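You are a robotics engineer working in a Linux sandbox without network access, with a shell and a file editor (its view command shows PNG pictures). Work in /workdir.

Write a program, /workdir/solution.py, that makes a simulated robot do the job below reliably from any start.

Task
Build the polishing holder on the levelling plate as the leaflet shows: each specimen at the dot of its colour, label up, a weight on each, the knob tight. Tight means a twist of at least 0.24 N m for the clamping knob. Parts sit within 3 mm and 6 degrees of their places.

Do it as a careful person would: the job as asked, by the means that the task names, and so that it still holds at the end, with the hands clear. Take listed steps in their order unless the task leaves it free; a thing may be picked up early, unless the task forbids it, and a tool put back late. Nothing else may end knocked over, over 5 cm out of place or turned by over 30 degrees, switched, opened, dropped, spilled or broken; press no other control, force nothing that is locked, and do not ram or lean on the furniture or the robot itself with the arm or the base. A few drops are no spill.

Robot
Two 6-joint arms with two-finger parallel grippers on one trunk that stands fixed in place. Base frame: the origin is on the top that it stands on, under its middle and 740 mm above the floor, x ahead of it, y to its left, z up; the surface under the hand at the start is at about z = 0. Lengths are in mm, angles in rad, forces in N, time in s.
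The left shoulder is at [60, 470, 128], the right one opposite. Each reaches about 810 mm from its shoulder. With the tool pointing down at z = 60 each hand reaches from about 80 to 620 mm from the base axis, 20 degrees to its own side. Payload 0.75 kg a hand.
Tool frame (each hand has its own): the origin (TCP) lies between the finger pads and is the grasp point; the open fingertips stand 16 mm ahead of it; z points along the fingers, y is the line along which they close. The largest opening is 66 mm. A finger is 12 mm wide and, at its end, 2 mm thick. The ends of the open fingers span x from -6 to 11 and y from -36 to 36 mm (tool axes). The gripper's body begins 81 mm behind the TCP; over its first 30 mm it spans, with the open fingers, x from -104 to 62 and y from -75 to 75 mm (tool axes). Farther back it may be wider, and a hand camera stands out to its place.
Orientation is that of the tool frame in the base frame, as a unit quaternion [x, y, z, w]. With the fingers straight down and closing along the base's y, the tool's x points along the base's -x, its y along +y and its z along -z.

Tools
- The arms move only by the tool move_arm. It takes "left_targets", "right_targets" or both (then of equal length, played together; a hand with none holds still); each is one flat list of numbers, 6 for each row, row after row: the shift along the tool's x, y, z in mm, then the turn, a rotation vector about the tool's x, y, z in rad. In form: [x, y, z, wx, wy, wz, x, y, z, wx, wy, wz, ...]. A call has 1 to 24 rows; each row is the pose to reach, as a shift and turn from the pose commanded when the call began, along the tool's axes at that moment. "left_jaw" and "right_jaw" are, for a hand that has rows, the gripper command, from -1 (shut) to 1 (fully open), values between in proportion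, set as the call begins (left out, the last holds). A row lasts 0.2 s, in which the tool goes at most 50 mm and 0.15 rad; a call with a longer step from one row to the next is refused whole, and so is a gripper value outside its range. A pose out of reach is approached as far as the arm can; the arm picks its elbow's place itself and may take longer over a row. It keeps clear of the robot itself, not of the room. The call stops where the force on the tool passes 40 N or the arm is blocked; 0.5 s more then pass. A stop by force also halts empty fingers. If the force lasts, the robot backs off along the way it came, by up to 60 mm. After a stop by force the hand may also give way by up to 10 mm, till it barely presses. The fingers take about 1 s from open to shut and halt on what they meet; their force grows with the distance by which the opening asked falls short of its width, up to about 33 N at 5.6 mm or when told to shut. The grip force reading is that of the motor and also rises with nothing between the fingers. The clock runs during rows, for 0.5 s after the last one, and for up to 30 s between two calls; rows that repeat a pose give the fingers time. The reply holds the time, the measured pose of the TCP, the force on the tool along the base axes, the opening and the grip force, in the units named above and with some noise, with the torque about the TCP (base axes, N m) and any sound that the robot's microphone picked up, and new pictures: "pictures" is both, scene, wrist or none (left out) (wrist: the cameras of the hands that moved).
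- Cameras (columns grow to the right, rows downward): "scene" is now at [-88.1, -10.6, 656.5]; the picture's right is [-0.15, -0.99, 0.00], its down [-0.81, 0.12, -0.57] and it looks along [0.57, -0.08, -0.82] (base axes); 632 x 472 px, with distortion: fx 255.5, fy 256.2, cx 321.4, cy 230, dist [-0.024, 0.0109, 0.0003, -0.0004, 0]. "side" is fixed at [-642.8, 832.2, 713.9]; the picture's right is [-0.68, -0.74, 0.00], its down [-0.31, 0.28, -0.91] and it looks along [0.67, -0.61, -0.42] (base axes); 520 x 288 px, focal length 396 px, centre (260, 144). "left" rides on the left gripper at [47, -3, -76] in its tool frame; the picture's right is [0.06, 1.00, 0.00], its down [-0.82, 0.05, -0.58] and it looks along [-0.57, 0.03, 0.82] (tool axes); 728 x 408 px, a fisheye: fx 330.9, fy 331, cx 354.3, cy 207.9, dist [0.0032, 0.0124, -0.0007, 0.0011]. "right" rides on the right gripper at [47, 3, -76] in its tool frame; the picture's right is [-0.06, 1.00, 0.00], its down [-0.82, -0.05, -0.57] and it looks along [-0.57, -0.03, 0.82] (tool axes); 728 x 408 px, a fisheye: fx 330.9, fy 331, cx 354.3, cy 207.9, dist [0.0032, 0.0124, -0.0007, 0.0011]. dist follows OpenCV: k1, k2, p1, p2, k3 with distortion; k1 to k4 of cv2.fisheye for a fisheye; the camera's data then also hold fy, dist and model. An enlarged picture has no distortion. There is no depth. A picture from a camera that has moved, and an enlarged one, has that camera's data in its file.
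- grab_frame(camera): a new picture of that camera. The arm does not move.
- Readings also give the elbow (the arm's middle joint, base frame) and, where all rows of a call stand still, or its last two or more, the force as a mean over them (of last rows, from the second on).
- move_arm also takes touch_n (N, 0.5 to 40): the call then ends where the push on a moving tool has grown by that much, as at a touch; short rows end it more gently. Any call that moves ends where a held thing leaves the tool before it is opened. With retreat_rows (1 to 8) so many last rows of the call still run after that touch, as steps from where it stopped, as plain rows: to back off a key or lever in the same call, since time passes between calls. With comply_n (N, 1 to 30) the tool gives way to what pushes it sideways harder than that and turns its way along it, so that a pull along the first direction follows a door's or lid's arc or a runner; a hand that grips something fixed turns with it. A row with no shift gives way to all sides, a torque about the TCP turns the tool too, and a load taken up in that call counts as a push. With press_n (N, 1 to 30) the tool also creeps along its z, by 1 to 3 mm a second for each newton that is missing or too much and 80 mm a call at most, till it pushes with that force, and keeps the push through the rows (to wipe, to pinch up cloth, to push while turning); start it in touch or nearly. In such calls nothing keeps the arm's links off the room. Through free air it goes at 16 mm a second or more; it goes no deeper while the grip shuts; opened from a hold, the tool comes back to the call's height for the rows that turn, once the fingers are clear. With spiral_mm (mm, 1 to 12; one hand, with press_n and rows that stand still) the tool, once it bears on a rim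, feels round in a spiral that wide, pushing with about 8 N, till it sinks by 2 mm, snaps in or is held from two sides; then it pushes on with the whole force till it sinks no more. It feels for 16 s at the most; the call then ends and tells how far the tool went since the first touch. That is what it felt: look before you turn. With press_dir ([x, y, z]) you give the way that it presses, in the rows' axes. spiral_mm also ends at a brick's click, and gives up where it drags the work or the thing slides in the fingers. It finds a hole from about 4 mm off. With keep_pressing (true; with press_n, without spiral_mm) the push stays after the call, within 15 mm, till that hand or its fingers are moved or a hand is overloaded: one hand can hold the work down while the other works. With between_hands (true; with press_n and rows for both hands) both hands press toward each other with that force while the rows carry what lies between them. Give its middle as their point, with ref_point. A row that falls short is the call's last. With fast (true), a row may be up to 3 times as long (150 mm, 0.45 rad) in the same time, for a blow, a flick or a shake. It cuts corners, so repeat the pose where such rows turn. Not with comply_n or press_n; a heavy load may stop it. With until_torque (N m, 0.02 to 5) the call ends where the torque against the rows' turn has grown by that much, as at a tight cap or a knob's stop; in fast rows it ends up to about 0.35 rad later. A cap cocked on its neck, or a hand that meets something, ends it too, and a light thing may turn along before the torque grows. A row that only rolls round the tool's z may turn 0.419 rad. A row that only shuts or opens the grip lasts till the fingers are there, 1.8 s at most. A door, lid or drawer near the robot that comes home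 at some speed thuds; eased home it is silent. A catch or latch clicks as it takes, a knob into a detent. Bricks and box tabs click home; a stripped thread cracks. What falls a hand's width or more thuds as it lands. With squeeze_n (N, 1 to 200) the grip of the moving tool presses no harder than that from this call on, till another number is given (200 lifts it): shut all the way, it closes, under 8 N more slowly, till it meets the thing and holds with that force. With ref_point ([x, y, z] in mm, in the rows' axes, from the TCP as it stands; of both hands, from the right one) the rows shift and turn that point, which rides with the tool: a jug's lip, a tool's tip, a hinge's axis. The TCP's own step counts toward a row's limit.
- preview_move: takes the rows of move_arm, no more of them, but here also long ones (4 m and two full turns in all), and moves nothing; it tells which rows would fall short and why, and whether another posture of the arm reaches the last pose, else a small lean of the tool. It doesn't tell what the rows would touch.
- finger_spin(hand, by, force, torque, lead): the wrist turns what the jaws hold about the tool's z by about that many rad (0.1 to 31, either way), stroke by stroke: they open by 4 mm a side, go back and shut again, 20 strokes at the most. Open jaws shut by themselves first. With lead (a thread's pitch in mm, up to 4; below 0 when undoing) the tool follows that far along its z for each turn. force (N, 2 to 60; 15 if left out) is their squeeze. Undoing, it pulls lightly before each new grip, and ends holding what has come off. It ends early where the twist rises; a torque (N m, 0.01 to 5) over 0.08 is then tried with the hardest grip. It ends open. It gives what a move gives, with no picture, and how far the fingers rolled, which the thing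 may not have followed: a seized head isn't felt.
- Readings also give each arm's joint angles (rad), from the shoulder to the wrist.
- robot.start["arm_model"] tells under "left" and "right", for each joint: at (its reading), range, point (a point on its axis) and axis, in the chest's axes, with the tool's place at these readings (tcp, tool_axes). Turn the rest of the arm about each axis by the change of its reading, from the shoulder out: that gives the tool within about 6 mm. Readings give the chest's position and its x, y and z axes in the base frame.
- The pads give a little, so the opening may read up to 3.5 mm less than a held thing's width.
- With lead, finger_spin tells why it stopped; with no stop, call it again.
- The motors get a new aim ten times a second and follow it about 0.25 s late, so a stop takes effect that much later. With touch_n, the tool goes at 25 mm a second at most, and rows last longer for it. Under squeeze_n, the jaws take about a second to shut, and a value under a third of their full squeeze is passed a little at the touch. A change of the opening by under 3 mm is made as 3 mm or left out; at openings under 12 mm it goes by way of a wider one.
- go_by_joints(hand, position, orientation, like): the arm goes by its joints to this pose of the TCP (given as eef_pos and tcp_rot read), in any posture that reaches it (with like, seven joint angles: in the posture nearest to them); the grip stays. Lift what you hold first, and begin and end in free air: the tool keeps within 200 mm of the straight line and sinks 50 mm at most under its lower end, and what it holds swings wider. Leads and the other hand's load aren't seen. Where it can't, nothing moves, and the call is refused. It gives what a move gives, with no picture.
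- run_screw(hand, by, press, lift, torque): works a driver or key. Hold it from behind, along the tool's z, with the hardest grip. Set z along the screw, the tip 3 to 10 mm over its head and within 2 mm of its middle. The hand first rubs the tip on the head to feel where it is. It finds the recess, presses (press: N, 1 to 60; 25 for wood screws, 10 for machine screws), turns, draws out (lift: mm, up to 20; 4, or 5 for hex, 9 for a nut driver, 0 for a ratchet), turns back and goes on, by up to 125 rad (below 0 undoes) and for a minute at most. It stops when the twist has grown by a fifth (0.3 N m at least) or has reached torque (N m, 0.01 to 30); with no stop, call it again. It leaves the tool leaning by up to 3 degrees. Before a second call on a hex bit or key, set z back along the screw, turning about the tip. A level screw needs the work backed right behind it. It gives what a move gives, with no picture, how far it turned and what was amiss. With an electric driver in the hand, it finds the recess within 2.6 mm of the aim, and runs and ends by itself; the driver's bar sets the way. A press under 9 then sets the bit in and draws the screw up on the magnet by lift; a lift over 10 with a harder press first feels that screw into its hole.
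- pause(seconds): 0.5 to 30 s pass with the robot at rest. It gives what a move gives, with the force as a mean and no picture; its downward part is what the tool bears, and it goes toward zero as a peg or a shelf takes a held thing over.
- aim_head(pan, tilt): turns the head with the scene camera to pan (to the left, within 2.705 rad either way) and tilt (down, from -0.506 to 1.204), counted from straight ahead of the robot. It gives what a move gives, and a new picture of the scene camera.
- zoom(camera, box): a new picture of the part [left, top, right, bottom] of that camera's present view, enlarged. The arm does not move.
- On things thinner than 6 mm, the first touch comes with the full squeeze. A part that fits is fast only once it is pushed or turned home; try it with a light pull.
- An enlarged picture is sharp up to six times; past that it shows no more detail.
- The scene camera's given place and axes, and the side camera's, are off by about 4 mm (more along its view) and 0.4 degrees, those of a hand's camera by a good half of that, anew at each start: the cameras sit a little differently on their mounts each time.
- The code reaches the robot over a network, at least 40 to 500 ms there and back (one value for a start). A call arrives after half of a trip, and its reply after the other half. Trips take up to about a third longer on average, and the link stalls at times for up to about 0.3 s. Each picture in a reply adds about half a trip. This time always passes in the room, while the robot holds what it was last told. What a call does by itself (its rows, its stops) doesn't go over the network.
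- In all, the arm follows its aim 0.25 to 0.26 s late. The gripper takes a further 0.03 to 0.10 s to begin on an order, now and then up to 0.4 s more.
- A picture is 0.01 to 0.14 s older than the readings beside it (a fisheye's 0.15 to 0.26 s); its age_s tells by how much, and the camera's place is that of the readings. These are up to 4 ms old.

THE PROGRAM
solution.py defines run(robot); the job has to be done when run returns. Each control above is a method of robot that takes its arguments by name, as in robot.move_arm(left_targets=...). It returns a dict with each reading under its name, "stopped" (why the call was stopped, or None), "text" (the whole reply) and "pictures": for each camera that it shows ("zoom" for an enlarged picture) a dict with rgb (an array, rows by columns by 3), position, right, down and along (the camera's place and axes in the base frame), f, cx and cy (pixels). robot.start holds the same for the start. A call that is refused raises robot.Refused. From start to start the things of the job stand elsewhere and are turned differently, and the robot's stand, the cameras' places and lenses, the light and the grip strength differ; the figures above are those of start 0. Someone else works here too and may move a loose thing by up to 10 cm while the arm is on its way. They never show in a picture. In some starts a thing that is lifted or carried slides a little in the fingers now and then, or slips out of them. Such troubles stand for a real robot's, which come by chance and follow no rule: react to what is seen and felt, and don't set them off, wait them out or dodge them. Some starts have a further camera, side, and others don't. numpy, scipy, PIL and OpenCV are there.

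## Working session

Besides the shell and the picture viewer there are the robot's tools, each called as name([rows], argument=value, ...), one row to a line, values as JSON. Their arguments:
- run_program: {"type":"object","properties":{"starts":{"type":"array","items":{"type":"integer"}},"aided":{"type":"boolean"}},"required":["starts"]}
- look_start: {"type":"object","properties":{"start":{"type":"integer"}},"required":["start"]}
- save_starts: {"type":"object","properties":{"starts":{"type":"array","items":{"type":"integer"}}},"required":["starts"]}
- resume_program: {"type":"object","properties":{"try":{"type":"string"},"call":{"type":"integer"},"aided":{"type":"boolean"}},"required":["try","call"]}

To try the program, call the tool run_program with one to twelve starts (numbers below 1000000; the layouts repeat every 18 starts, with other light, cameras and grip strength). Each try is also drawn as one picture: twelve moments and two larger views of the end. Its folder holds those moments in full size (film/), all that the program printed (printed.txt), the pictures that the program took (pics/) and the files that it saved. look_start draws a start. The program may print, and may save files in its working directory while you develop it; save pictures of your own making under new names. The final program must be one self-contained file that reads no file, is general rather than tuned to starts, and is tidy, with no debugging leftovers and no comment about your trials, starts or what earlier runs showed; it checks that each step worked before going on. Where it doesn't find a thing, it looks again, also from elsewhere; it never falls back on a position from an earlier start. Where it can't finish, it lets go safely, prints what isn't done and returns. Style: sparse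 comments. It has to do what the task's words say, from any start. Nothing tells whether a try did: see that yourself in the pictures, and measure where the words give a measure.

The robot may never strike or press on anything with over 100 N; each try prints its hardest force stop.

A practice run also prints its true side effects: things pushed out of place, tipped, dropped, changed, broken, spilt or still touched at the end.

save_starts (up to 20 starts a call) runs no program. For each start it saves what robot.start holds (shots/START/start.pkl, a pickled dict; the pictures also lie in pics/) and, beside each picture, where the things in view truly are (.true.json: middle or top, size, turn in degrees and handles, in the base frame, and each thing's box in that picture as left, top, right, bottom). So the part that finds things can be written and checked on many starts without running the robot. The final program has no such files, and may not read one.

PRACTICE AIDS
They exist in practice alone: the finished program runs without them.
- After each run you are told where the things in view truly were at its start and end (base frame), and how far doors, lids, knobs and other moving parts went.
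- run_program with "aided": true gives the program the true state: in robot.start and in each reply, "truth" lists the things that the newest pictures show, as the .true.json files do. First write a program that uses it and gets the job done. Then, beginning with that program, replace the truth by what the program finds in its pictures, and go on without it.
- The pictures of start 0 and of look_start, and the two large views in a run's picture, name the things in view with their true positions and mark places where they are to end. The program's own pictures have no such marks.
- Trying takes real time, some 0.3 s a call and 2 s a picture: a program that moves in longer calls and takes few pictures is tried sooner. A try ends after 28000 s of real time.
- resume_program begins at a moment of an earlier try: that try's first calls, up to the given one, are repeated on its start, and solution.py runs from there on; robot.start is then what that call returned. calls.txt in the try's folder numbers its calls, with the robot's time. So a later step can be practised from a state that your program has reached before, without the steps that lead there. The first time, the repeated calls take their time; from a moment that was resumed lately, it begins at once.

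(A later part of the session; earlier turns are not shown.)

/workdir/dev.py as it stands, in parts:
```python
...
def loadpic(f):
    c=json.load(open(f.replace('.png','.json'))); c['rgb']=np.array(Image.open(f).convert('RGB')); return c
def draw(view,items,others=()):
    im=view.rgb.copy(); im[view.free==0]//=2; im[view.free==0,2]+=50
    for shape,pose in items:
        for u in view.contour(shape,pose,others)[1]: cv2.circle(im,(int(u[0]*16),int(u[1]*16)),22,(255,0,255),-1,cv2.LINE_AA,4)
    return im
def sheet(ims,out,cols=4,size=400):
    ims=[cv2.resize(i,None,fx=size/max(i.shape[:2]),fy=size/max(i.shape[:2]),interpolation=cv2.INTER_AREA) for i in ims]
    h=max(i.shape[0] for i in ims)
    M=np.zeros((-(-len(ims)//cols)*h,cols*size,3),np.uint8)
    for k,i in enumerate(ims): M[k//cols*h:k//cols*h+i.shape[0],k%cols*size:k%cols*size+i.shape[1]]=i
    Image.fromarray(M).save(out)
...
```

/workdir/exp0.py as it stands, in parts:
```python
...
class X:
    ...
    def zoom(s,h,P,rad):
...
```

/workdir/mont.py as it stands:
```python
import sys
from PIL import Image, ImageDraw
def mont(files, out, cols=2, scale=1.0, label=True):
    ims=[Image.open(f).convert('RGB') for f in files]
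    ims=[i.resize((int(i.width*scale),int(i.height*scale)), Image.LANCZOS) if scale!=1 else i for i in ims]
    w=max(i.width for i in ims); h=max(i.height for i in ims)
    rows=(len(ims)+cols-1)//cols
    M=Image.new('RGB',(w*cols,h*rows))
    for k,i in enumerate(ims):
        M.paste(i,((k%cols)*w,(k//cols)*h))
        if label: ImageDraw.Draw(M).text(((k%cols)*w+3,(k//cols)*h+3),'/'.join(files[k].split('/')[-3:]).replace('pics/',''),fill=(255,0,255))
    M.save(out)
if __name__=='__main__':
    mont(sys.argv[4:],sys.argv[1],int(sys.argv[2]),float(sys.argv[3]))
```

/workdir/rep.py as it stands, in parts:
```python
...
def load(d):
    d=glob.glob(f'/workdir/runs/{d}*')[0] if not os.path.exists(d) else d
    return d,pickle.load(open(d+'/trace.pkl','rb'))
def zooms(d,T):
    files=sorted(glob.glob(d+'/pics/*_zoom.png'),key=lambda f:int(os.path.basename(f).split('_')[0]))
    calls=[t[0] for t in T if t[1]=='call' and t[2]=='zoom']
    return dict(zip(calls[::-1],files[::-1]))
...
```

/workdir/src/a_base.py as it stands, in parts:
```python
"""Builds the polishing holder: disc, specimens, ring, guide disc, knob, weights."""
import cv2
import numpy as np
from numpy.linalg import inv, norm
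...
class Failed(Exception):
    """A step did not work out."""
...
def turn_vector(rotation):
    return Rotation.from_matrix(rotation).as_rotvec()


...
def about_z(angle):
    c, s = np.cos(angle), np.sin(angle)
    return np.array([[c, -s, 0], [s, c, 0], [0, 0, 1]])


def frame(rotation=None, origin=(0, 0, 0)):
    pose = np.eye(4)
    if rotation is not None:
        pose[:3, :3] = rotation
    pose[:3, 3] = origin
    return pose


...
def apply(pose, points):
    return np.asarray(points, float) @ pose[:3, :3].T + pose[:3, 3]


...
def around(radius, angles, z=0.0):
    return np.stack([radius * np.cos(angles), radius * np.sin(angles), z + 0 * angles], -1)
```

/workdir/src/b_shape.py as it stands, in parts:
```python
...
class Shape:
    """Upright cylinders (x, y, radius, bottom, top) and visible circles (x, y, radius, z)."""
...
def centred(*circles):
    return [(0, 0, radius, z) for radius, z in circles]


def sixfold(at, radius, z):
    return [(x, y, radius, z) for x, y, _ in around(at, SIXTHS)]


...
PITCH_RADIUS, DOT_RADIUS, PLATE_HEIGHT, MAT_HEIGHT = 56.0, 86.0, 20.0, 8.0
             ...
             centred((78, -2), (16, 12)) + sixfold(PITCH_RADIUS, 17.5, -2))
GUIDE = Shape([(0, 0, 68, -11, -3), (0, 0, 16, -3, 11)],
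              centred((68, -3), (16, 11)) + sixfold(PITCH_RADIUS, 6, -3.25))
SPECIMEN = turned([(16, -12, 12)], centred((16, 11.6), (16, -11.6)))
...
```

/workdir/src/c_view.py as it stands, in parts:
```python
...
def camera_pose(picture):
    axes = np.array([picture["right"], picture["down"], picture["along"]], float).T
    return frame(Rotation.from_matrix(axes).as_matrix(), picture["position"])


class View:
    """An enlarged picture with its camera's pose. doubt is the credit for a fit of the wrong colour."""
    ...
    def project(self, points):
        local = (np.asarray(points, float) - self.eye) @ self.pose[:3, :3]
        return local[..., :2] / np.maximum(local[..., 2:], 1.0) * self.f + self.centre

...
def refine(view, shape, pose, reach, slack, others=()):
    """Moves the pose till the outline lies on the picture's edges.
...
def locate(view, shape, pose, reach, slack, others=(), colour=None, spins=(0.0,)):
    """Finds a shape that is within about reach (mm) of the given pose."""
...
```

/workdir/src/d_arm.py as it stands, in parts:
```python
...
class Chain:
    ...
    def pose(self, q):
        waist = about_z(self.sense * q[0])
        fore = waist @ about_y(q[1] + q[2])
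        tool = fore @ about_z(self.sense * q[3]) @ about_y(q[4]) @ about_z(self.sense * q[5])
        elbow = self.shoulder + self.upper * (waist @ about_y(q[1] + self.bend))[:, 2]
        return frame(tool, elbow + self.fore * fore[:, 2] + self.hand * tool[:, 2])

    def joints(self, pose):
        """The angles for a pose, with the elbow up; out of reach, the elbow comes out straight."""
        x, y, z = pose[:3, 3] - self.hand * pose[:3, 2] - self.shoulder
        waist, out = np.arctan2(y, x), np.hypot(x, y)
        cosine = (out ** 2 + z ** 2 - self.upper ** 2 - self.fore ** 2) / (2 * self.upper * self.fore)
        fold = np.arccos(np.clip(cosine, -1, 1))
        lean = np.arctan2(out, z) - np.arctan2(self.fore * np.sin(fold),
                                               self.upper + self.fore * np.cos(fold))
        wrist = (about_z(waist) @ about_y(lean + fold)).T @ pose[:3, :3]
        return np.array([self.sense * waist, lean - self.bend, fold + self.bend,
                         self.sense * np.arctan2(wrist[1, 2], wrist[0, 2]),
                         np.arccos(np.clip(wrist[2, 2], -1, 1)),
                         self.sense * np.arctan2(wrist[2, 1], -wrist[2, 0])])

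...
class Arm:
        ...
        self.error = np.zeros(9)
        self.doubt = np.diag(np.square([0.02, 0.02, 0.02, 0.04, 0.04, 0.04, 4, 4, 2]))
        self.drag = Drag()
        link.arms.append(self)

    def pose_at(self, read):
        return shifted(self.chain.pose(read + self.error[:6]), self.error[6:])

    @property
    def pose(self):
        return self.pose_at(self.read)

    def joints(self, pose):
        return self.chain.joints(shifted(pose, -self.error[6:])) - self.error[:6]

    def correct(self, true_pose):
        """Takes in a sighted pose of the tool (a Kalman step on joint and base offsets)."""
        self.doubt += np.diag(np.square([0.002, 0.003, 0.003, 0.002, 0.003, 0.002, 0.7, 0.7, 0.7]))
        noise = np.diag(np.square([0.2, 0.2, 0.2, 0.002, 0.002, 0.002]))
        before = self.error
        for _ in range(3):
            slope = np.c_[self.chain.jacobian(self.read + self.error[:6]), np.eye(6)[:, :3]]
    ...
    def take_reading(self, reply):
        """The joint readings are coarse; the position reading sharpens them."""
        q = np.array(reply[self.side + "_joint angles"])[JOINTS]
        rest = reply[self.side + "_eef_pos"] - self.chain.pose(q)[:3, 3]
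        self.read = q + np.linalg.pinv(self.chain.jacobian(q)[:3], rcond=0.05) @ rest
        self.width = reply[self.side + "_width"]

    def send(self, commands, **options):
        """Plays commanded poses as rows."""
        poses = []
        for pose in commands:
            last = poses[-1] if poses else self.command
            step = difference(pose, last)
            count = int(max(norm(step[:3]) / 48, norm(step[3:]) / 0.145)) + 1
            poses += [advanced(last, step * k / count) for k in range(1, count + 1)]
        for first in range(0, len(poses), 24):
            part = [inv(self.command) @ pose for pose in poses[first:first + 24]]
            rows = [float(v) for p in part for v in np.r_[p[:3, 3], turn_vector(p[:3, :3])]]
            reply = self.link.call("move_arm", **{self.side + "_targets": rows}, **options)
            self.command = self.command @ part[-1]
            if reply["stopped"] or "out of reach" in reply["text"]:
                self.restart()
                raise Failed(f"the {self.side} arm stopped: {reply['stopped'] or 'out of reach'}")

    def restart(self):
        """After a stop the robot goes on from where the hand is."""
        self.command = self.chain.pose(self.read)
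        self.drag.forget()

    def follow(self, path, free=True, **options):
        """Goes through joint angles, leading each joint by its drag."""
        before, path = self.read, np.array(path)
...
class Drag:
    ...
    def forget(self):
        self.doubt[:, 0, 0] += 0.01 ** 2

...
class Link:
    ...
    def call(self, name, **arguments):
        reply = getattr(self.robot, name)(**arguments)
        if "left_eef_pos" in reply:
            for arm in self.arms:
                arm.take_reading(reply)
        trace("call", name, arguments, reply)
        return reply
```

View /workdir/v/a.png

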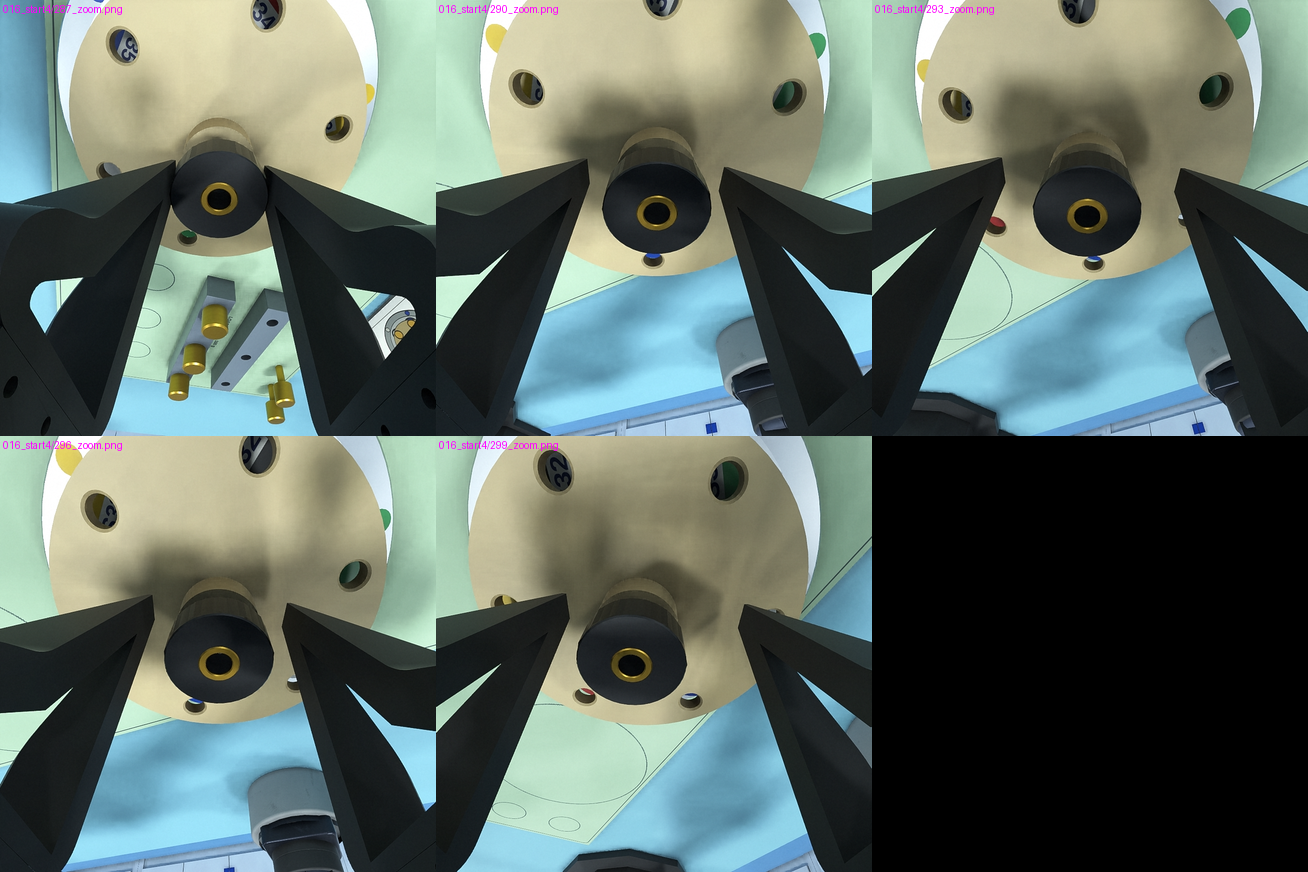

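```bash
cd /workdir && cat > solution.py <<'EOF'
import numpy as np
def show(tag, r, side="left"):
    print(tag, r.get("clock"), r[side+"_eef_pos"], r[side+"_joint angles"][6], r[side+"_wrist_force"], r[side+"_torque"], r[side+"_width"], r["stopped"], [l for l in r["text"].split("\n") if "sound" in l or "hear" in l or "reach" in l])
def run(robot):
    r = robot.start
    side = "left" if r["left_width"] < 40 and abs(r["left_eef_pos"][1]) < 200 else "right"
    def mv(rows, **k):
        return robot.move_arm(**{side+"_targets": [float(v) for row in rows for v in row]}, **{(side+"_jaw" if a == "jaw" else a): b for a, b in k.items()})
    def truth():
        z = robot.zoom(camera=side, box=[150,0,558,408])
        for t in z.get("truth", []):
            if "knob" in str(t.get("name")): print("   ", {k: v for k, v in t.items() if "box" not in k})
    show("start", r, side); truth()
    r = mv([[0,0,3,0,0,0],[0,0,6,0,0,0],[0,0,9,0,0,0],[0,0,10,0,0,0],[0,0,10,0,0,0]]); show("down", r, side); truth()
    def roll(by, dz=0, **k):
        n = int(abs(by)/0.4)+1
        return mv([[0,0,0,0,0,by*i/n] if not dz else [0,0,dz*i/n,0,0,by*i/n] for i in range(1,n+1)], **k)
    q = r[side+"_joint angles"][6]
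    r = roll(0.3); s = np.sign(r[side+"_joint angles"][6]-q); q = r[side+"_joint angles"][6]
    r = roll(2.8 - s*q, until_torque=0.2); show("first", r, side); truth()
    for k in range(12):
        r = mv([[0]*6], jaw=44/33-1)
        r = roll(-2.8 - s*r[side+"_joint angles"][6]); show(" back", r, side)
        r = mv([[0,0,1.1,0,0,0]], jaw=-1)
        r = mv([[0]*6], jaw=-1)
        r = roll(5.6, until_torque=0.2); show("stroke", r, side); truth()
        if r["stopped"]: break
    r = robot.pause(seconds=1); show("pause", r, side)
EOF
python3 -c "
import pickle;s=pickle.load(open('shots/4/start.pkl','rb'));print(s['arm_model']['left']['range'])"
```

```text
[[-3.05433, 3.05433], [-1.81514, 1.22173], [0.0, 0.0], [0.03491, 3.10669], [-3.05433, 3.05433], [-1.8326, 2.19911], [-3.05433, 3.05433]]
```

resume_program(try="015_start4", call=245, aided=true)

```text
start 4: the program ran to its end; ended at 419 s after 49 calls; force stops 0; side effects: ph knob is still touched; picture: runs/017_start4/film.png
truly, at the start (base frame, mm): specimen disc middle [253.0, 195.0, 20.0], turned -90.0 degrees; guide disc middle [462.0, 330.0, 19.0], turned 167.0 degrees; spacer ring middle [268.0, 376.0, 12.0], turned 8.0 degrees; green specimen middle [246.0, -228.0, 20.0], turned -56.0 degrees; load weight middle [320.0, -170.0, 32.0], turned -90.0 degrees; black specimen middle [195.0, -170.0, 20.0], turned -90.0 degrees; load weight middle [320.0, -240.0, 32.0], turned -90.0 degrees; yellow specimen middle [200.0, -357.0, 20.0], turned -163.0 degrees; load weight middle [320.0, -310.0, 32.0], turned -90.0 degrees; red specimen middle [254.0, -384.0, 20.0], turned 94.0 degrees; load weight middle [460.0, -199.0, 31.0], turned -154.0 degrees; blue specimen middle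 [195.0, -267.0, 20.0], turned -91.0 degrees; load weight middle [452.0, -292.0, 31.0], turned 68.0 degrees; white specimen middle [263.0, -140.0, 20.0], turned 106.0 degrees; load weight middle [466.0, -347.0, 31.0], turned 130.0 degrees; clamping knob middle [285.0, 325.0, 17.0], turned -90.0 degrees
truly, at the end (base frame, mm): specimen disc middle [270.0, -10.0, 32.0], turned -89.0 degrees; guide disc middle [270.0, -10.0, 67.0], turned 150.0 degrees; green specimen middle [270.0, -66.0, 32.0], turned -47.0 degrees; load weight middle [320.0, -170.0, 32.0], turned -90.0 degrees; black specimen middle [319.0, -38.0, 32.0], turned -55.0 degrees; load weight middle [320.0, -240.0, 32.0], turned -90.0 degrees; yellow specimen middle [319.0, 18.0, 32.0], turned -49.0 degrees; load weight middle [320.0, -310.0, 32.0], turned -90.0 degrees; red specimen middle [269.0, 46.0, 32.0], turned -26.0 degrees; load weight middle [460.0, -199.0, 31.0], turned -154.0 degrees; blue specimen middle [221.0, 18.0, 32.0], turned -106.0 degrees; load weight middle [452.0, -292.0, 31.0], turned 68.0 degrees; white specimen middle [221.0, -39.0, 32.0], turned 127.0 degrees; load weight middle [466.0, -347.0, 31.0], turned 130.0 degrees; clamping knob middle [270.0, -10.0, 87.0], turned -143.0 degrees; levelling plate middle [270.0, -10.0, 49.0], turned -90.0 degrees
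'tilt': 0, 'foot_top_z': [85.0, 103.0]}
 back 355.0 [272.4, -3.0, 107.6] 2.786 [1.9, -2.8, -2.3] [0.14, -0.04, -0.01] 44.1 None []
stroke 359.9 [272.5, -3.3, 106.9] -2.796 [2.7, -6.2, 0.0] [-0.2, 0.19, 0.05] 32.7 None []
    {'name': 'clamping knob', 'centre': [270.0, -10.0, 93.0], 'size': [34.0, 32.0, 18.0], 'yaw': 119.0, 'tilt': 0, 'foot_top_z': [84.0, 102.0]}
 back 364.5 [273.0, -4.0, 108.0] 2.789 [5.4, -11.4, 1.3] [0.21, 0.01, 0.03] 43.7 None []
stroke 369.4 [273.3, -4.1, 107.0] -2.793 [3.3, -3.3, -0.1] [0.01, 0.18, 0.05] 31.9 None []
    {'name': 'clamping knob', 'centre': [270.0, -10.0, 92.0], 'size': [34.0, 32.0, 18.0], 'yaw': 162.0, 'tilt': 0, 'foot_top_z': [83.0, 101.0]}
 back 374.3 [272.6, -4.6, 107.5] 2.784 [4.9, -9.1, 1.5] [0.14, 0.12, -0.01] 43.7 None []
stroke 379.8 [273.4, -4.2, 107.0] -2.805 [-0.5, 2.8, -4.6] [-0.29, 0.04, 0.05] 31.5 None []
    {'name': 'clamping knob', 'centre': [270.0, -10.0, 91.0], 'size': [34.0, 32.0, 18.0], 'yaw': -158.0, 'tilt': 0, 'foot_top_z': [82.0, 100.0]}
 back 384.4 [272.7, -3.6, 107.6] 2.791 [1.2, -1.7, -1.3] [-0.11, -0.02, 0.01] 44.5 None []
stroke 389.3 [272.7, -3.3, 106.9] -2.789 [1.3, -2.8, 0.4] [0.04, 0.15, 0.02] 31.5 None []
    {'name': 'clamping knob', 'centre': [270.0, -10.0, 89.0], 'size': [34.0, 32.0, 18.0], 'yaw': -119.0, 'tilt': 0, 'foot_top_z': [80.0, 99.0]}
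 back 393.8 [272.6, -4.0, 107.5] 2.789 [2.2, -4.3, 0.3] [0.08, 0.14, 0.01] 44.5 None []
stroke 399.2 [273.1, -3.3, 106.5] -2.793 [2.0, -4.3, 0.2] [0.08, 0.21, 0.02] 31.5 None []
    {'name': 'clamping knob', 'centre': [270.0, -10.0, 88.0], 'size': [34.0, 32.0, 18.0], 'yaw': -81.0, 'tilt': 0, 'foot_top_z': [79.0, 97.0]}
 back 404.0 [272.9, -3.4, 107.2] 2.787 [2.0, -5.0, 0.6] [0.11, 0.12, 0.0] 43.7 None []
stroke 408.9 [272.9, -3.6, 106.2] -2.796 [-4.8, 10.3, -1.9] [-0.29, 0.03, 0.04] 31.9 None []
    {'name': 'clamping knob', 'centre': [270.0, -10.0, 87.0], 'size': [34.0, 32.0, 18.0], 'yaw': -42.0, 'tilt': 0, 'foot_top_z': [78.0, 96.0]}
 back 414.2 [272.6, -3.9, 106.3] 2.786 [4.1, -9.0, 0.6] [0.12, 0.17, 0.02] 44.1 None []
stroke 417.5 [264.3, -1.9, 105.7] 1.019 [-3.6, 4.9, 4.4] [0.07, 0.03, -0.21] 29.3 stopped in row 7 (left hand): the torque grew by the amount asked; the commanded pose is now the measured one []
    {'name': 'clamping knob', 'centre': [270.0, -10.0, 87.0], 'size': [34.0, 32.0, 18.0], 'yaw': -143.0, 'tilt': 0, 'foot_top_z': [78.0, 96.0]}
pause 419.2 [264.1, -2.2, 105.7] 1.033 [-2.5, 3.1, 5.9] [0.33, 0.13, -0.32] 28.9 None []
```

```bash
cd /workdir && head -22 runs/017_start4/printed.txt; ls runs/017_start4/pics | tail -4; python3 mont.py v/a.png 3 0.6 $(ls runs/017_start4/pics/*_zoom.png | sed -n '2p;3p;4p;7p;10p;11p')
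```

```text
start 345.5 [273.9, -4.4, 115.9] -0.11 [5.5, -11.6, 0.7] [0.03, 0.11, 0.01] 33.1 None []
    {'name': 'clamping knob', 'centre': [271.0, -11.0, 104.0], 'size': [34.0, 32.0, 18.0], 'yaw': -128.0, 'tilt': 0, 'foot_top_z': [95.0, 114.0]}
down 347.2 [272.9, -4.4, 107.1] -0.112 [6.6, -13.1, 1.0] [0.17, 0.16, 0.0] 33.1 None []
    {'name': 'clamping knob', 'centre': [270.0, -10.0, 96.0], 'size': [34.0, 32.0, 18.0], 'yaw': -128.0, 'tilt': 0, 'foot_top_z': [87.0, 105.0]}
first 349.9 [272.4, -3.2, 105.6] -2.8 [2.8, -4.8, -2.9] [-0.02, 0.13, 0.01] 33.1 None []
    {'name': 'clamping knob', 'centre': [270.0, -10.0, 94.0], 'size': [34.0, 32.0, 18.0], 'yaw': 78.0, 'tilt': 0, 'foot_top_z': [85.0, 103.0]}
 back 355.0 [272.4, -3.0, 107.6] 2.786 [1.9, -2.8, -2.3] [0.14, -0.04, -0.01] 44.1 None []
stroke 359.9 [272.5, -3.3, 106.9] -2.796 [2.7, -6.2, 0.0] [-0.2, 0.19, 0.05] 32.7 None []
    {'name': 'clamping knob', 'centre': [270.0, -10.0, 93.0], 'size': [34.0, 32.0, 18.0], 'yaw': 119.0, 'tilt': 0, 'foot_top_z': [84.0, 102.0]}
 back 364.5 [273.0, -4.0, 108.0] 2.789 [5.4, -11.4, 1.3] [0.21, 0.01, 0.03] 43.7 None []
stroke 369.4 [273.3, -4.1, 107.0] -2.793 [3.3, -3.3, -0.1] [0.01, 0.18, 0.05] 31.9 None []
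    {'name': 'clamping knob', 'centre': [270.0, -10.0, 92.0], 'size': [34.0, 32.0, 18.0], 'yaw': 162.0, 'tilt': 0, 'foot_top_z': [83.0, 101.0]}
 back 374.3 [272.6, -4.6, 107.5] 2.784 [4.9, -9.1, 1.5] [0.14, 0.12, -0.01] 43.7 None []
stroke 379.8 [273.4, -4.2, 107.0] -2.805 [-0.5, 2.8, -4.6] [-0.29, 0.04, 0.05] 31.5 None []
    {'name': 'clamping knob', 'centre': [270.0, -10.0, 91.0], 'size': [34.0, 32.0, 18.0], 'yaw': -158.0, 'tilt': 0, 'foot_top_z': [82.0, 100.0]}
 back 384.4 [272.7, -3.6, 107.6] 2.791 [1.2, -1.7, -1.3] [-0.11, -0.02, 0.01] 44.5 None []
stroke 389.3 [272.7, -3.3, 106.9] -2.789 [1.3, -2.8, 0.4] [0.04, 0.15, 0.02] 31.5 None []
    {'name': 'clamping knob', 'centre': [270.0, -10.0, 89.0], 'size': [34.0, 32.0, 18.0], 'yaw': -119.0, 'tilt': 0, 'foot_top_z': [80.0, 99.0]}
 back 393.8 [272.6, -4.0, 107.5] 2.789 [2.2, -4.3, 0.3] [0.08, 0.14, 0.01] 44.5 None []
stroke 399.2 [273.1, -3.3, 106.5] -2.793 [2.0, -4.3, 0.2] [0.08, 0.21, 0.02] 31.5 None []
    {'name': 'clamping knob', 'centre': [270.0, -10.0, 88.0], 'size': [34.0, 32.0, 18.0], 'yaw': -81.0, 'tilt': 0, 'foot_top_z': [79.0, 97.0]}
 back 404.0 [272.9, -3.4, 107.2] 2.787 [2.0, -5.0, 0.6] [0.11, 0.12, 0.0] 43.7 None []
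329_zoom.json
329_zoom.png
335_zoom.json
335_zoom.png
```

View /workdir/v/a.png

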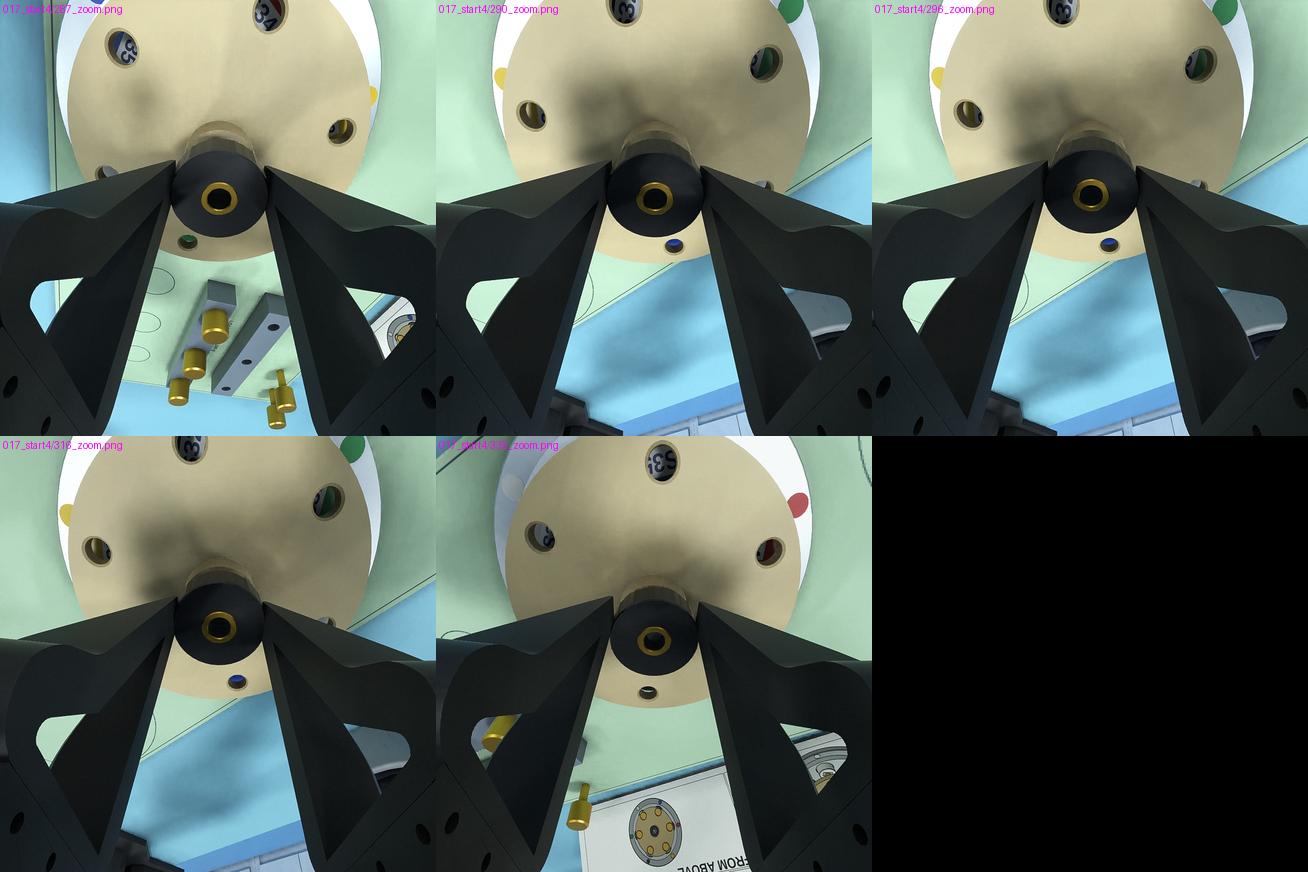

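```bash
cd /workdir && tail -12 runs/017_start4/calls.txt; cat > solution.py <<'EOF'
import numpy as np
def show(tag, r, side="left"):
    print(tag, r[side+"_eef_pos"], r[side+"_joint angles"][6], r[side+"_torque"][2], r[side+"_width"], r["stopped"] or "", [l for l in r["text"].split("\n") if "sound" in l or "hear" in l or "reach" in l or "mic" in l] or "", end=" ")
def run(robot):
    r = robot.start
    side = "left"
    def mv(rows, **k):
        return robot.move_arm(**{side+"_targets": [float(v) for row in rows for v in row]}, **{(side+"_jaw" if a == "jaw" else a): b for a, b in k.items()})
    def truth():
        z = robot.zoom(camera=side, box=[150,0,558,408])
        print([(t["name"][:5], t["yaw"]) for t in z.get("truth", []) if t["name"] in ("clamping knob", "guide disc", "levelling plate")])
    show("start", r, side); truth()
    r = mv([[0,0,3,0,0,0],[0,0,6,0,0,0],[0,0,8,0,0,0],[0,0,8,0,0,0]]); show("down", r, side); truth()
    r = mv([[0]*6], jaw=-1)
    r = mv([[0,0,0,0,0,0.3],[0,0,0,0,0,0.6]]); show("roll", r, side); truth()
    for k in range(22):
        r = mv([[0,0,0,0,0,0.06],[0,0,0,0,0,0.12],[0,0,0,0,0,0.12]]); show("roll", r, side); truth()
        if r[side+"_torque"][2] > 0.9: break
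EOF
```

```text
283 404.0 s move_arm
284 404.8 s move_arm
285 405.6 s move_arm
286 408.9 s move_arm
287 409.0 s zoom
288 410.8 s move_arm
289 414.2 s move_arm
290 415.0 s move_arm
291 415.7 s move_arm
292 417.5 s move_arm
293 417.6 s zoom
294 419.2 s pause
```

resume_program(try="017_start4", call=289, aided=true)

```text
start 4: the program ran to its end; ended at 437 s after 36 calls; force stops 0; side effects: ph knob is still touched; picture: runs/018_start4/film.png
truly, at the start (base frame, mm): specimen disc middle [253.0, 195.0, 20.0], turned -90.0 degrees; guide disc middle [462.0, 330.0, 19.0], turned 167.0 degrees; spacer ring middle [268.0, 376.0, 12.0], turned 8.0 degrees; green specimen middle [246.0, -228.0, 20.0], turned -56.0 degrees; load weight middle [320.0, -170.0, 32.0], turned -90.0 degrees; black specimen middle [195.0, -170.0, 20.0], turned -90.0 degrees; load weight middle [320.0, -240.0, 32.0], turned -90.0 degrees; yellow specimen middle [200.0, -357.0, 20.0], turned -163.0 degrees; load weight middle [320.0, -310.0, 32.0], turned -90.0 degrees; red specimen middle [254.0, -384.0, 20.0], turned 94.0 degrees; load weight middle [460.0, -199.0, 31.0], turned -154.0 degrees; blue specimen middle [195.0, -267.0, 20.0], turned -91.0 degrees; load weight middle [452.0, -292.0, 31.0], turned 68.0 degrees; white specimen middle [263.0, -140.0, 20.0], turned 106.0 degrees; load weight middle [466.0, -347.0, 31.0], turned 130.0 degrees; clamping knob middle [285.0, 325.0, 17.0], turned -90.0 degrees
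truly, at the end (base frame, mm): specimen disc middle [270.0, -10.0, 32.0], turned -90.0 degrees; guide disc middle [270.0, -10.0, 67.0], turned 149.0 degrees; green specimen middle [270.0, -66.0, 32.0], turned -47.0 degrees; load weight middle [320.0, -170.0, 32.0], turned -90.0 degrees; black specimen middle [319.0, -38.0, 32.0], turned -55.0 degrees; load weight middle [320.0, -240.0, 32.0], turned -90.0 degrees; yellow specimen middle [319.0, 18.0, 32.0], turned -50.0 degrees; load weight middle [320.0, -310.0, 32.0], turned -90.0 degrees; red specimen middle [270.0, 46.0, 32.0], turned -26.0 degrees; load weight middle [460.0, -199.0, 31.0], turned -154.0 degrees; blue specimen middle [221.0, 18.0, 32.0], turned -106.0 degrees; load weight middle [452.0, -292.0, 31.0], turned 68.0 degrees; white specimen middle [221.0, -39.0, 32.0], turned 127.0 degrees; load weight middle [466.0, -347.0, 31.0], turned 130.0 degrees; clamping knob middle [270.0, -10.0, 87.0], turned -148.0 degrees; levelling plate middle [270.0, -10.0, 49.0], turned -90.0 degrees
start [272.6, -3.8, 106.5] 2.786 0.01 44.1   [('guide', 150.0), ('clamp', -42.0), ('level', -90.0)]
down [272.8, -4.7, 100.4] 2.787 -0.03 44.1   [('guide', 150.0), ('clamp', -42.0), ('level', -90.0)]
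roll [272.3, -4.4, 100.2] 2.203 0.02 32.3   [('guide', 150.0), ('clamp', -76.0), ('level', -90.0)]
roll [272.1, -4.2, 100.3] 2.077 0.08 32.3   [('guide', 150.0), ('clamp', -83.0), ('level', -90.0)]
roll [272.0, -4.1, 100.3] 1.958 0.04 32.3   [('guide', 150.0), ('clamp', -90.0), ('level', -90.0)]
roll [271.9, -4.0, 100.2] 1.836 0.05 32.3   [('guide', 150.0), ('clamp', -97.0), ('level', -90.0)]
roll [271.8, -3.9, 100.2] 1.719 0.07 32.3   [('guide', 150.0), ('clamp', -104.0), ('level', -90.0)]
roll [271.7, -3.8, 100.2] 1.595 0.04 32.3   [('guide', 150.0), ('clamp', -111.0), ('level', -90.0)]
roll [271.6, -3.7, 100.2] 1.477 0.09 32.3   [('guide', 149.0), ('clamp', -118.0), ('level', -90.0)]
roll [271.9, -3.6, 100.3] 1.363 0.14 32.3   [('guide', 149.0), ('clamp', -124.0), ('level', -90.0)]
roll [271.9, -3.5, 100.3] 1.26 0.34 32.3   [('guide', 149.0), ('clamp', -130.0), ('level', -90.0)]
roll [271.9, -3.4, 100.3] 1.162 0.48 32.3   [('guide', 149.0), ('clamp', -136.0), ('level', -90.0)]
roll [270.7, -3.1, 100.2] 1.04 0.51 32.7   [('guide', 149.0), ('clamp', -138.0), ('level', -90.0)]
roll [268.4, -2.0, 100.0] 0.909 0.39 31.9   [('guide', 149.0), ('clamp', -138.0), ('level', -90.0)]
roll [267.1, -0.8, 100.1] 0.801 0.5 31.2   [('guide', 149.0), ('clamp', -138.0), ('level', -90.0)]
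roll [265.9, 0.6, 99.9] 0.674 0.36 30.8   [('guide', 149.0), ('clamp', -138.0), ('level', -90.0)]
roll [266.2, 1.0, 99.9] 0.595 0.8 30.8   [('guide', 149.0), ('clamp', -143.0), ('level', -90.0)]
roll [266.6, 1.6, 100.1] 0.496 0.97 30.8   [('guide', 149.0), ('clamp', -148.0), ('level', -90.0)]
```

```bash
cd /workdir
cat dev.py; cat rep.py; cat ov.py
```

```text
import glob, json, pickle, sys, os
from PIL import Image
for f in sorted(glob.glob('/workdir/src/[a-y]_*.py')): exec(compile(open(f).read(),f,'exec'))
np.set_printoptions(suppress=True,linewidth=170,precision=2)
def loadpic(f):
    c=json.load(open(f.replace('.png','.json'))); c['rgb']=np.array(Image.open(f).convert('RGB')); return c
def draw(view,items,others=()):
    im=view.rgb.copy(); im[view.free==0]//=2; im[view.free==0,2]+=50
    for shape,pose in items:
        for u in view.contour(shape,pose,others)[1]: cv2.circle(im,(int(u[0]*16),int(u[1]*16)),22,(255,0,255),-1,cv2.LINE_AA,4)
    return im
def sheet(ims,out,cols=4,size=400):
    ims=[cv2.resize(i,None,fx=size/max(i.shape[:2]),fy=size/max(i.shape[:2]),interpolation=cv2.INTER_AREA) for i in ims]
    h=max(i.shape[0] for i in ims)
    M=np.zeros((-(-len(ims)//cols)*h,cols*size,3),np.uint8)
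    for k,i in enumerate(ims): M[k//cols*h:k//cols*h+i.shape[0],k%cols*size:k%cols*size+i.shape[1]]=i
    Image.fromarray(M).save(out)
def truth(n):
    return json.load(open(f'/workdir/shots/{n%18}/pics/000_scene.true.json'))['things']
def surveys():
    for d in sorted(glob.glob('/workdir/runs/00[78]_*')):
        yield int(d.split('start')[1]),[loadpic(f) for f in sorted(glob.glob(d+'/pics/*zoom.png'))]
def pinhole(c,f=520,n=728):
    K=np.array([[c['f'],0,c['cx']-.5],[0,c['fy'],c['cy']-.5],[0,0,1]]); P=np.array([[f,0,n/2-.5],[0,f,n/2-.5],[0,0,1]])
    m=cv2.fisheye.initUndistortRectifyMap(K,np.array(c['dist'],float),np.eye(3),P,(n,n),cv2.CV_32FC1)
    return dict(c,rgb=cv2.remap(c['rgb'],*m,cv2.INTER_CUBIC),f=f,cx=n/2,cy=n/2)
# rep.py RUN [kinds...] : compact log of a try
from dev import *
def load(d):
    d=glob.glob(f'/workdir/runs/{d}*')[0] if not os.path.exists(d) else d
    return d,pickle.load(open(d+'/trace.pkl','rb'))
def zooms(d,T):
    files=sorted(glob.glob(d+'/pics/*_zoom.png'),key=lambda f:int(os.path.basename(f).split('_')[0]))
    calls=[t[0] for t in T if t[1]=='call' and t[2]=='zoom']
    return dict(zip(calls[::-1],files[::-1]))
def f6(e): return f'{np.round(e[:3],1)}{np.round(np.degrees(e[3:]),1)}'.replace('  ',' ')
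def line(t):
    n,k,*a=t
    if k=='plan': return f'PLAN {a[0]} {a[1]} lean {a[2]} cost {a[3]:.1f}/{a[4]:.1f} final {a[5][2]}'
    if k=='take': return f'take {np.round(local_to(a[1],a[2][:3,3]),1)}'
    if k=='sight': return f'sight {f6(a[0])} s{a[1]:.2f}'+(f' hold {np.round(a[2][:3,3],1)} ax {np.round(a[2][:3,2],3)}' if a[2] is not None else '')
    if k=='lined': return f'lined {np.round(a[0],1)} {np.degrees(a[1]):.1f}'
    if k=='lower': return f'lower {a[0]:.0f} {np.round(a[1],1)}'
    if k=='check': return f'CHECK {a[0]} {np.round(a[1],1)} s{a[2]:.2f}'
    if k=='trouble': return 'TROUBLE '+a[0]
    if k=='travel': return f'travel {a[0]} room {a[1]:.0f} h{a[2]}'
    if k=='follow': return f'follow {f6(difference(a[2],a[1]))}'
    if k=='fit': return f'fit {a[0]} #{a[1]} {a[3]} {a[4][:3,3].round(1)} t{np.degrees(tilt(a[4])):.1f} s{a[5]:.2f}'
    if k=='survey': return 'survey '+' '.join(f'{m[:3]}{None if p is None else np.r_[p[:2,3],np.degrees(tilt(p))].round().astype(int).tolist()}' for m,p in a[0])
    if k=='call': return f"call {a[0]} {a[1]} {a[2].get('stopped') or ''}"
    return f'{k} {a}'
if __name__=='__main__':
    d,T=load(sys.argv[1]); args=sys.argv[2:]; rng=[int(a) for a in args if a.isdigit()]+[0,99999][sum(a.isdigit() for a in args):]
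    kinds=[a for a in args if not a.isdigit()] or 'plan take sight lined lower check trouble'.split()
    for t in T:
        if rng[0]<=t[0]<=rng[1] and (t[1] in kinds or 'all' in kinds or t[1]=='fit' and '@'+t[2] in kinds): print(t[0],line(t))
# ov.py RUN cols size n1 n2 ... : pictures with the fits drawn in
from rep import *
d,T=load(sys.argv[1]); ims=[]
for n in map(int,sys.argv[4:]):
    c=loadpic(zooms(d,T)[n]); im=c['rgb'].copy()
    for t in T:
        if t[1]=='fit' and t[3]==n and (t[7]>.2 or t[2]!='identify'):
            v=View(c,t[4]); shape=globals()[t[5]] if isinstance(t[5],str) else Gripper(t[5])
            for u in v.contour(shape,t[6],[(globals()[s],p) for s,p in t[8]])[1]: cv2.circle(im,(int(u[0]*16),int(u[1]*16)),24,(255,0,255),-1,cv2.LINE_AA,4)
            u=v.project(t[6][:3,3]); cv2.putText(im,f'{t[7]:.2f}',(int(u[0]),int(u[1])),0,.7,(255,40,40),2)
    cv2.putText(im,str(n),(4,24),0,.9,(255,255,0),2); ims.append(im)
sheet(ims,'v/a.png',int(sys.argv[2]),int(sys.argv[3]))
```

```bash
cd /workdir && export OMP_NUM_THREADS=1 && cat > m1.py <<'EOF'
from rep import *
# radial edge profile of the guide's holes
d,T=load('015_start4'); Z=zooms(d,T)
seed=[t for t in T if t[1]=='fit' and t[5]=='GUIDE' and t[2]=='sight' and t[0]>236][-1]
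rel=inv(seed[4])@seed[6]
files=sorted(glob.glob('runs/017_start4/pics/*zoom.png'))+sorted(glob.glob('runs/016_start4/pics/*zoom.png'))
def G(ro,ri,dz): return Shape([(0,0,68,-11,-3-dz+.25),(0,0,16,-3,11)],centred((68,-3))+sixfold(56,ro,-3)+sixfold(56,ri,-3-dz))
views=[]
for f in files[1:3]+files[-5:]:
    c=loadpic(f); v=View(c,camera_pose(c))
    tool=v.pose
    best=None
    g=frame(about_z(0),(272,-4,77))
    fit=locate(v,G(6.5,5.4,1.1),g,25,(15,.15,.3),spins=SIXTHS/6)
    print(f[-12:],fit.pose[:3,3],fit.support); views.append((v,fit.pose))
for ro in (6.2,6.4,6.6,6.8,7):
    print(ro,[ [round(np.mean([refine(v,G(ro,ri,dz),p,.8,(5,.1,.1)).support for v,p in views]),3) for ri in (5.1,5.3,5.5,5.7)] for dz in (0.6,1,1.4)])
v,p=views[-1]; p=refine(v,G(6.5,5.4,1.1),p,.8,(5,.1,.1)).pose
ims=[]
im=draw(v,[(G(6.5,5.4,1.1),p)])
for h in apply(p,around(56,SIXTHS,-3)):
    u=v.project(h).astype(int)
    if 50<u[0]<680 and 50<u[1]<420: ims+= [cv2.resize(i[u[1]-50:u[1]+50,u[0]-50:u[0]+50],None,fx=3,fy=3,interpolation=cv2.INTER_CUBIC) for i in (v.rgb,im)]
sheet(ims,'v/a.png',4,300)
EOF
python3 m1.py
```

```text
287_zoom.png [271.55  -0.84  67.76] 0.5953167037430194
290_zoom.png [272.62  -3.82  67.63] 0.557866702316112
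287_zoom.png [271.29  -0.93  67.74] 0.5941033636722646
290_zoom.png [273.47  -3.94  67.78] 0.5113995070771853
293_zoom.png [273.1   -3.77  67.65] 0.6375659044098165
296_zoom.png [273.35  -3.86  67.82] 0.5838869300825804
299_zoom.png [271.81  -3.15  67.58] 0.6378933221529469
6.2 [[np.float64(0.434), np.float64(0.448), np.float64(0.427), np.float64(0.391)], [np.float64(0.44), np.float64(0.491), np.float64(0.477), np.float64(0.406)], [np.float64(0.425), np.float64(0.485), np.float64(0.491), np.float64(0.419)]]
6.4 [[np.float64(0.453), np.float64(0.532), np.float64(0.524), np.float64(0.426)], [np.float64(0.433), np.float64(0.563), np.float64(0.569), np.float64(0.424)], [np.float64(0.43), np.float64(0.532), np.float64(0.552), np.float64(0.447)]]
6.6 [[np.float64(0.385), np.float64(0.479), np.float64(0.486), np.float64(0.376)], [np.float64(0.379), np.float64(0.479), np.float64(0.503), np.float64(0.397)], [np.float64(0.378), np.float64(0.443), np.float64(0.462), np.float64(0.404)]]
6.8 [[np.float64(0.349), np.float64(0.396), np.float64(0.399), np.float64(0.349)], [np.float64(0.343), np.float64(0.379), np.float64(0.399), np.float64(0.359)], [np.float64(0.322), np.float64(0.346), np.float64(0.363), np.float64(0.354)]]
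7 [[np.float64(0.294), np.float64(0.344), np.float64(0.349), np.float64(0.309)], [np.float64(0.305), np.float64(0.349), np.float64(0.366), np.float64(0.31)], [np.float64(0.285), np.float64(0.32), np.float64(0.339), np.float64(0.302)]]
```

View /workdir/v/a.png

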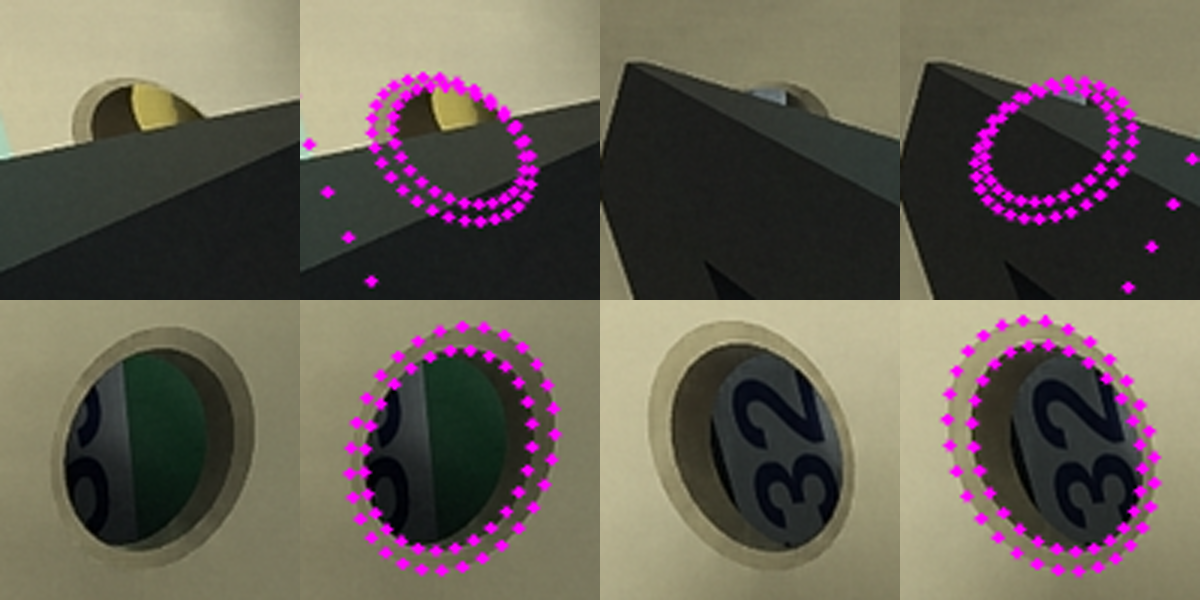

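```bash
cd /workdir && python3 - <<'EOF'
import re
def sub(f, a, b, n=1):
    s=open(f).read(); assert s.count(a)==n, (f, a, s.count(a)); open(f,'w').write(s.replace(a,b))
sub('src/a_base.py','import cv2\n','from contextlib import suppress\n\nimport cv2\n')
sub('src/b_shape.py','''GUIDE = Shape([(0, 0, 68, -11, -3), (0, 0, 16, -3, 11)],
              centred((68, -3), (16, 11)) + sixfold(PITCH_RADIUS, 6, -3.25))''',
'''GUIDE = Shape([(0, 0, 68, -11, -3.75), (0, 0, 16, -3.75, 11)],
              centred((68, -3), (16, 11)) + sixfold(PITCH_RADIUS, 6.4, -3) + sixfold(PITCH_RADIUS, 5.4, -4))''')

# arm
sub('src/d_arm.py','''        self.width = reply[self.side + "_width"]
''','''        self.width = reply[self.side + "_width"]
        self.twist = -self.chain.pose(self.read)[:3, 2] @ reply[self.side + "_torque"]

    def play(self, rows, **options):
        """One call's rows, given as poses relative to the command; false after a stop on torque."""
        targets = [float(v) for row in rows for v in np.r_[row[:3, 3], turn_vector(row[:3, :3])]]
        reply = self.link.call("move_arm", **{self.side + "_targets": targets}, **options)
        self.command = self.command @ rows[-1]
        stop = reply["stopped"] or "out of reach" * ("out of reach" in reply["text"])
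        if stop:
            self.command = self.chain.pose(self.read)
            self.drag.forget()
            if "until_torque" not in options or "torque grew" not in stop:
                raise Failed(f"the {self.side} arm stopped: {stop}")
        return not stop

    def roll(self, to, pace=0.4, **options):
        """Turns the last joint alone, clockwise for a hand that points down."""
        by = to - self.rolled
        angles = np.linspace(0, by, int(abs(by) / pace) + 2)
        for first in range(0, len(angles) - 1, 12):
            rows = [frame(about_z(angle - angles[first])) for angle in angles[first + 1:first + 13]]
            if not self.play(rows, **options):
                return False
        return True
''')
sub('src/d_arm.py','''            part = [inv(self.command) @ pose for pose in poses[first:first + 24]]
            rows = [float(v) for p in part for v in np.r_[p[:3, 3], turn_vector(p[:3, :3])]]
            reply = self.link.call("move_arm", **{self.side + "_targets": rows}, **options)
            self.command = self.command @ part[-1]
            if reply["stopped"] or "out of reach" in reply["text"]:
                self.restart()
                raise Failed(f"the {self.side} arm stopped: {reply['stopped'] or 'out of reach'}")

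    def restart(self):
        """After a stop the robot goes on from where the hand is."""
        self.command = self.chain.pose(self.read)
        self.drag.forget()
''','''            self.play([inv(self.command) @ pose for pose in poses[first:first + 24]], **options)
''')
sub('src/d_arm.py','''    def joints(self, pose):
        return self.chain.joints(shifted''','''    @property
    def rolled(self):
        return self.chain.sense * self.read[5]

    def joints(self, pose):
        return self.chain.joints(shifted''')
sub('src/d_arm.py','''        reply = getattr(self.robot, name)(**arguments)
''','''        try:
            reply = getattr(self.robot, name)(**arguments)
        except self.robot.Refused as refusal:
            raise Failed(f"{name} was refused: {refusal}") from refusal
''')
EOF
grep -n "def roll" -A 12 src/d_arm.py
```

```text
85:    def rolled(self):
86-        return self.chain.sense * self.read[5]
87-
88-    def joints(self, pose):
89-        return self.chain.joints(shifted(pose, -self.error[6:])) - self.error[:6]
90-
91-    def correct(self, true_pose):
92-        """Takes in a sighted pose of the tool (a Kalman step on joint and base offsets)."""
93-        self.doubt += np.diag(np.square([0.002, 0.003, 0.003, 0.002, 0.003, 0.002, 0.7, 0.7, 0.7]))
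94-        noise = np.diag(np.square([0.2, 0.2, 0.2, 0.002, 0.002, 0.002]))
95-        before = self.error
96-        for _ in range(3):
97-            slope = np.c_[self.chain.jacobian(self.read + self.error[:6]), np.eye(6)[:, :3]]
--
124:    def roll(self, to, pace=0.4, **options):
125-        """Turns the last joint alone, clockwise for a hand that points down."""
126-        by = to - self.rolled
127-        angles = np.linspace(0, by, int(abs(by) / pace) + 2)
128-        for first in range(0, len(angles) - 1, 12):
129-            rows = [frame(about_z(angle - angles[first])) for angle in angles[first + 1:first + 13]]
130-            if not self.play(rows, **options):
131-                return False
132-        return True
133-
134-    def send(self, commands, **options):
135-        """Plays commanded poses as rows."""
136-        poses = []
```

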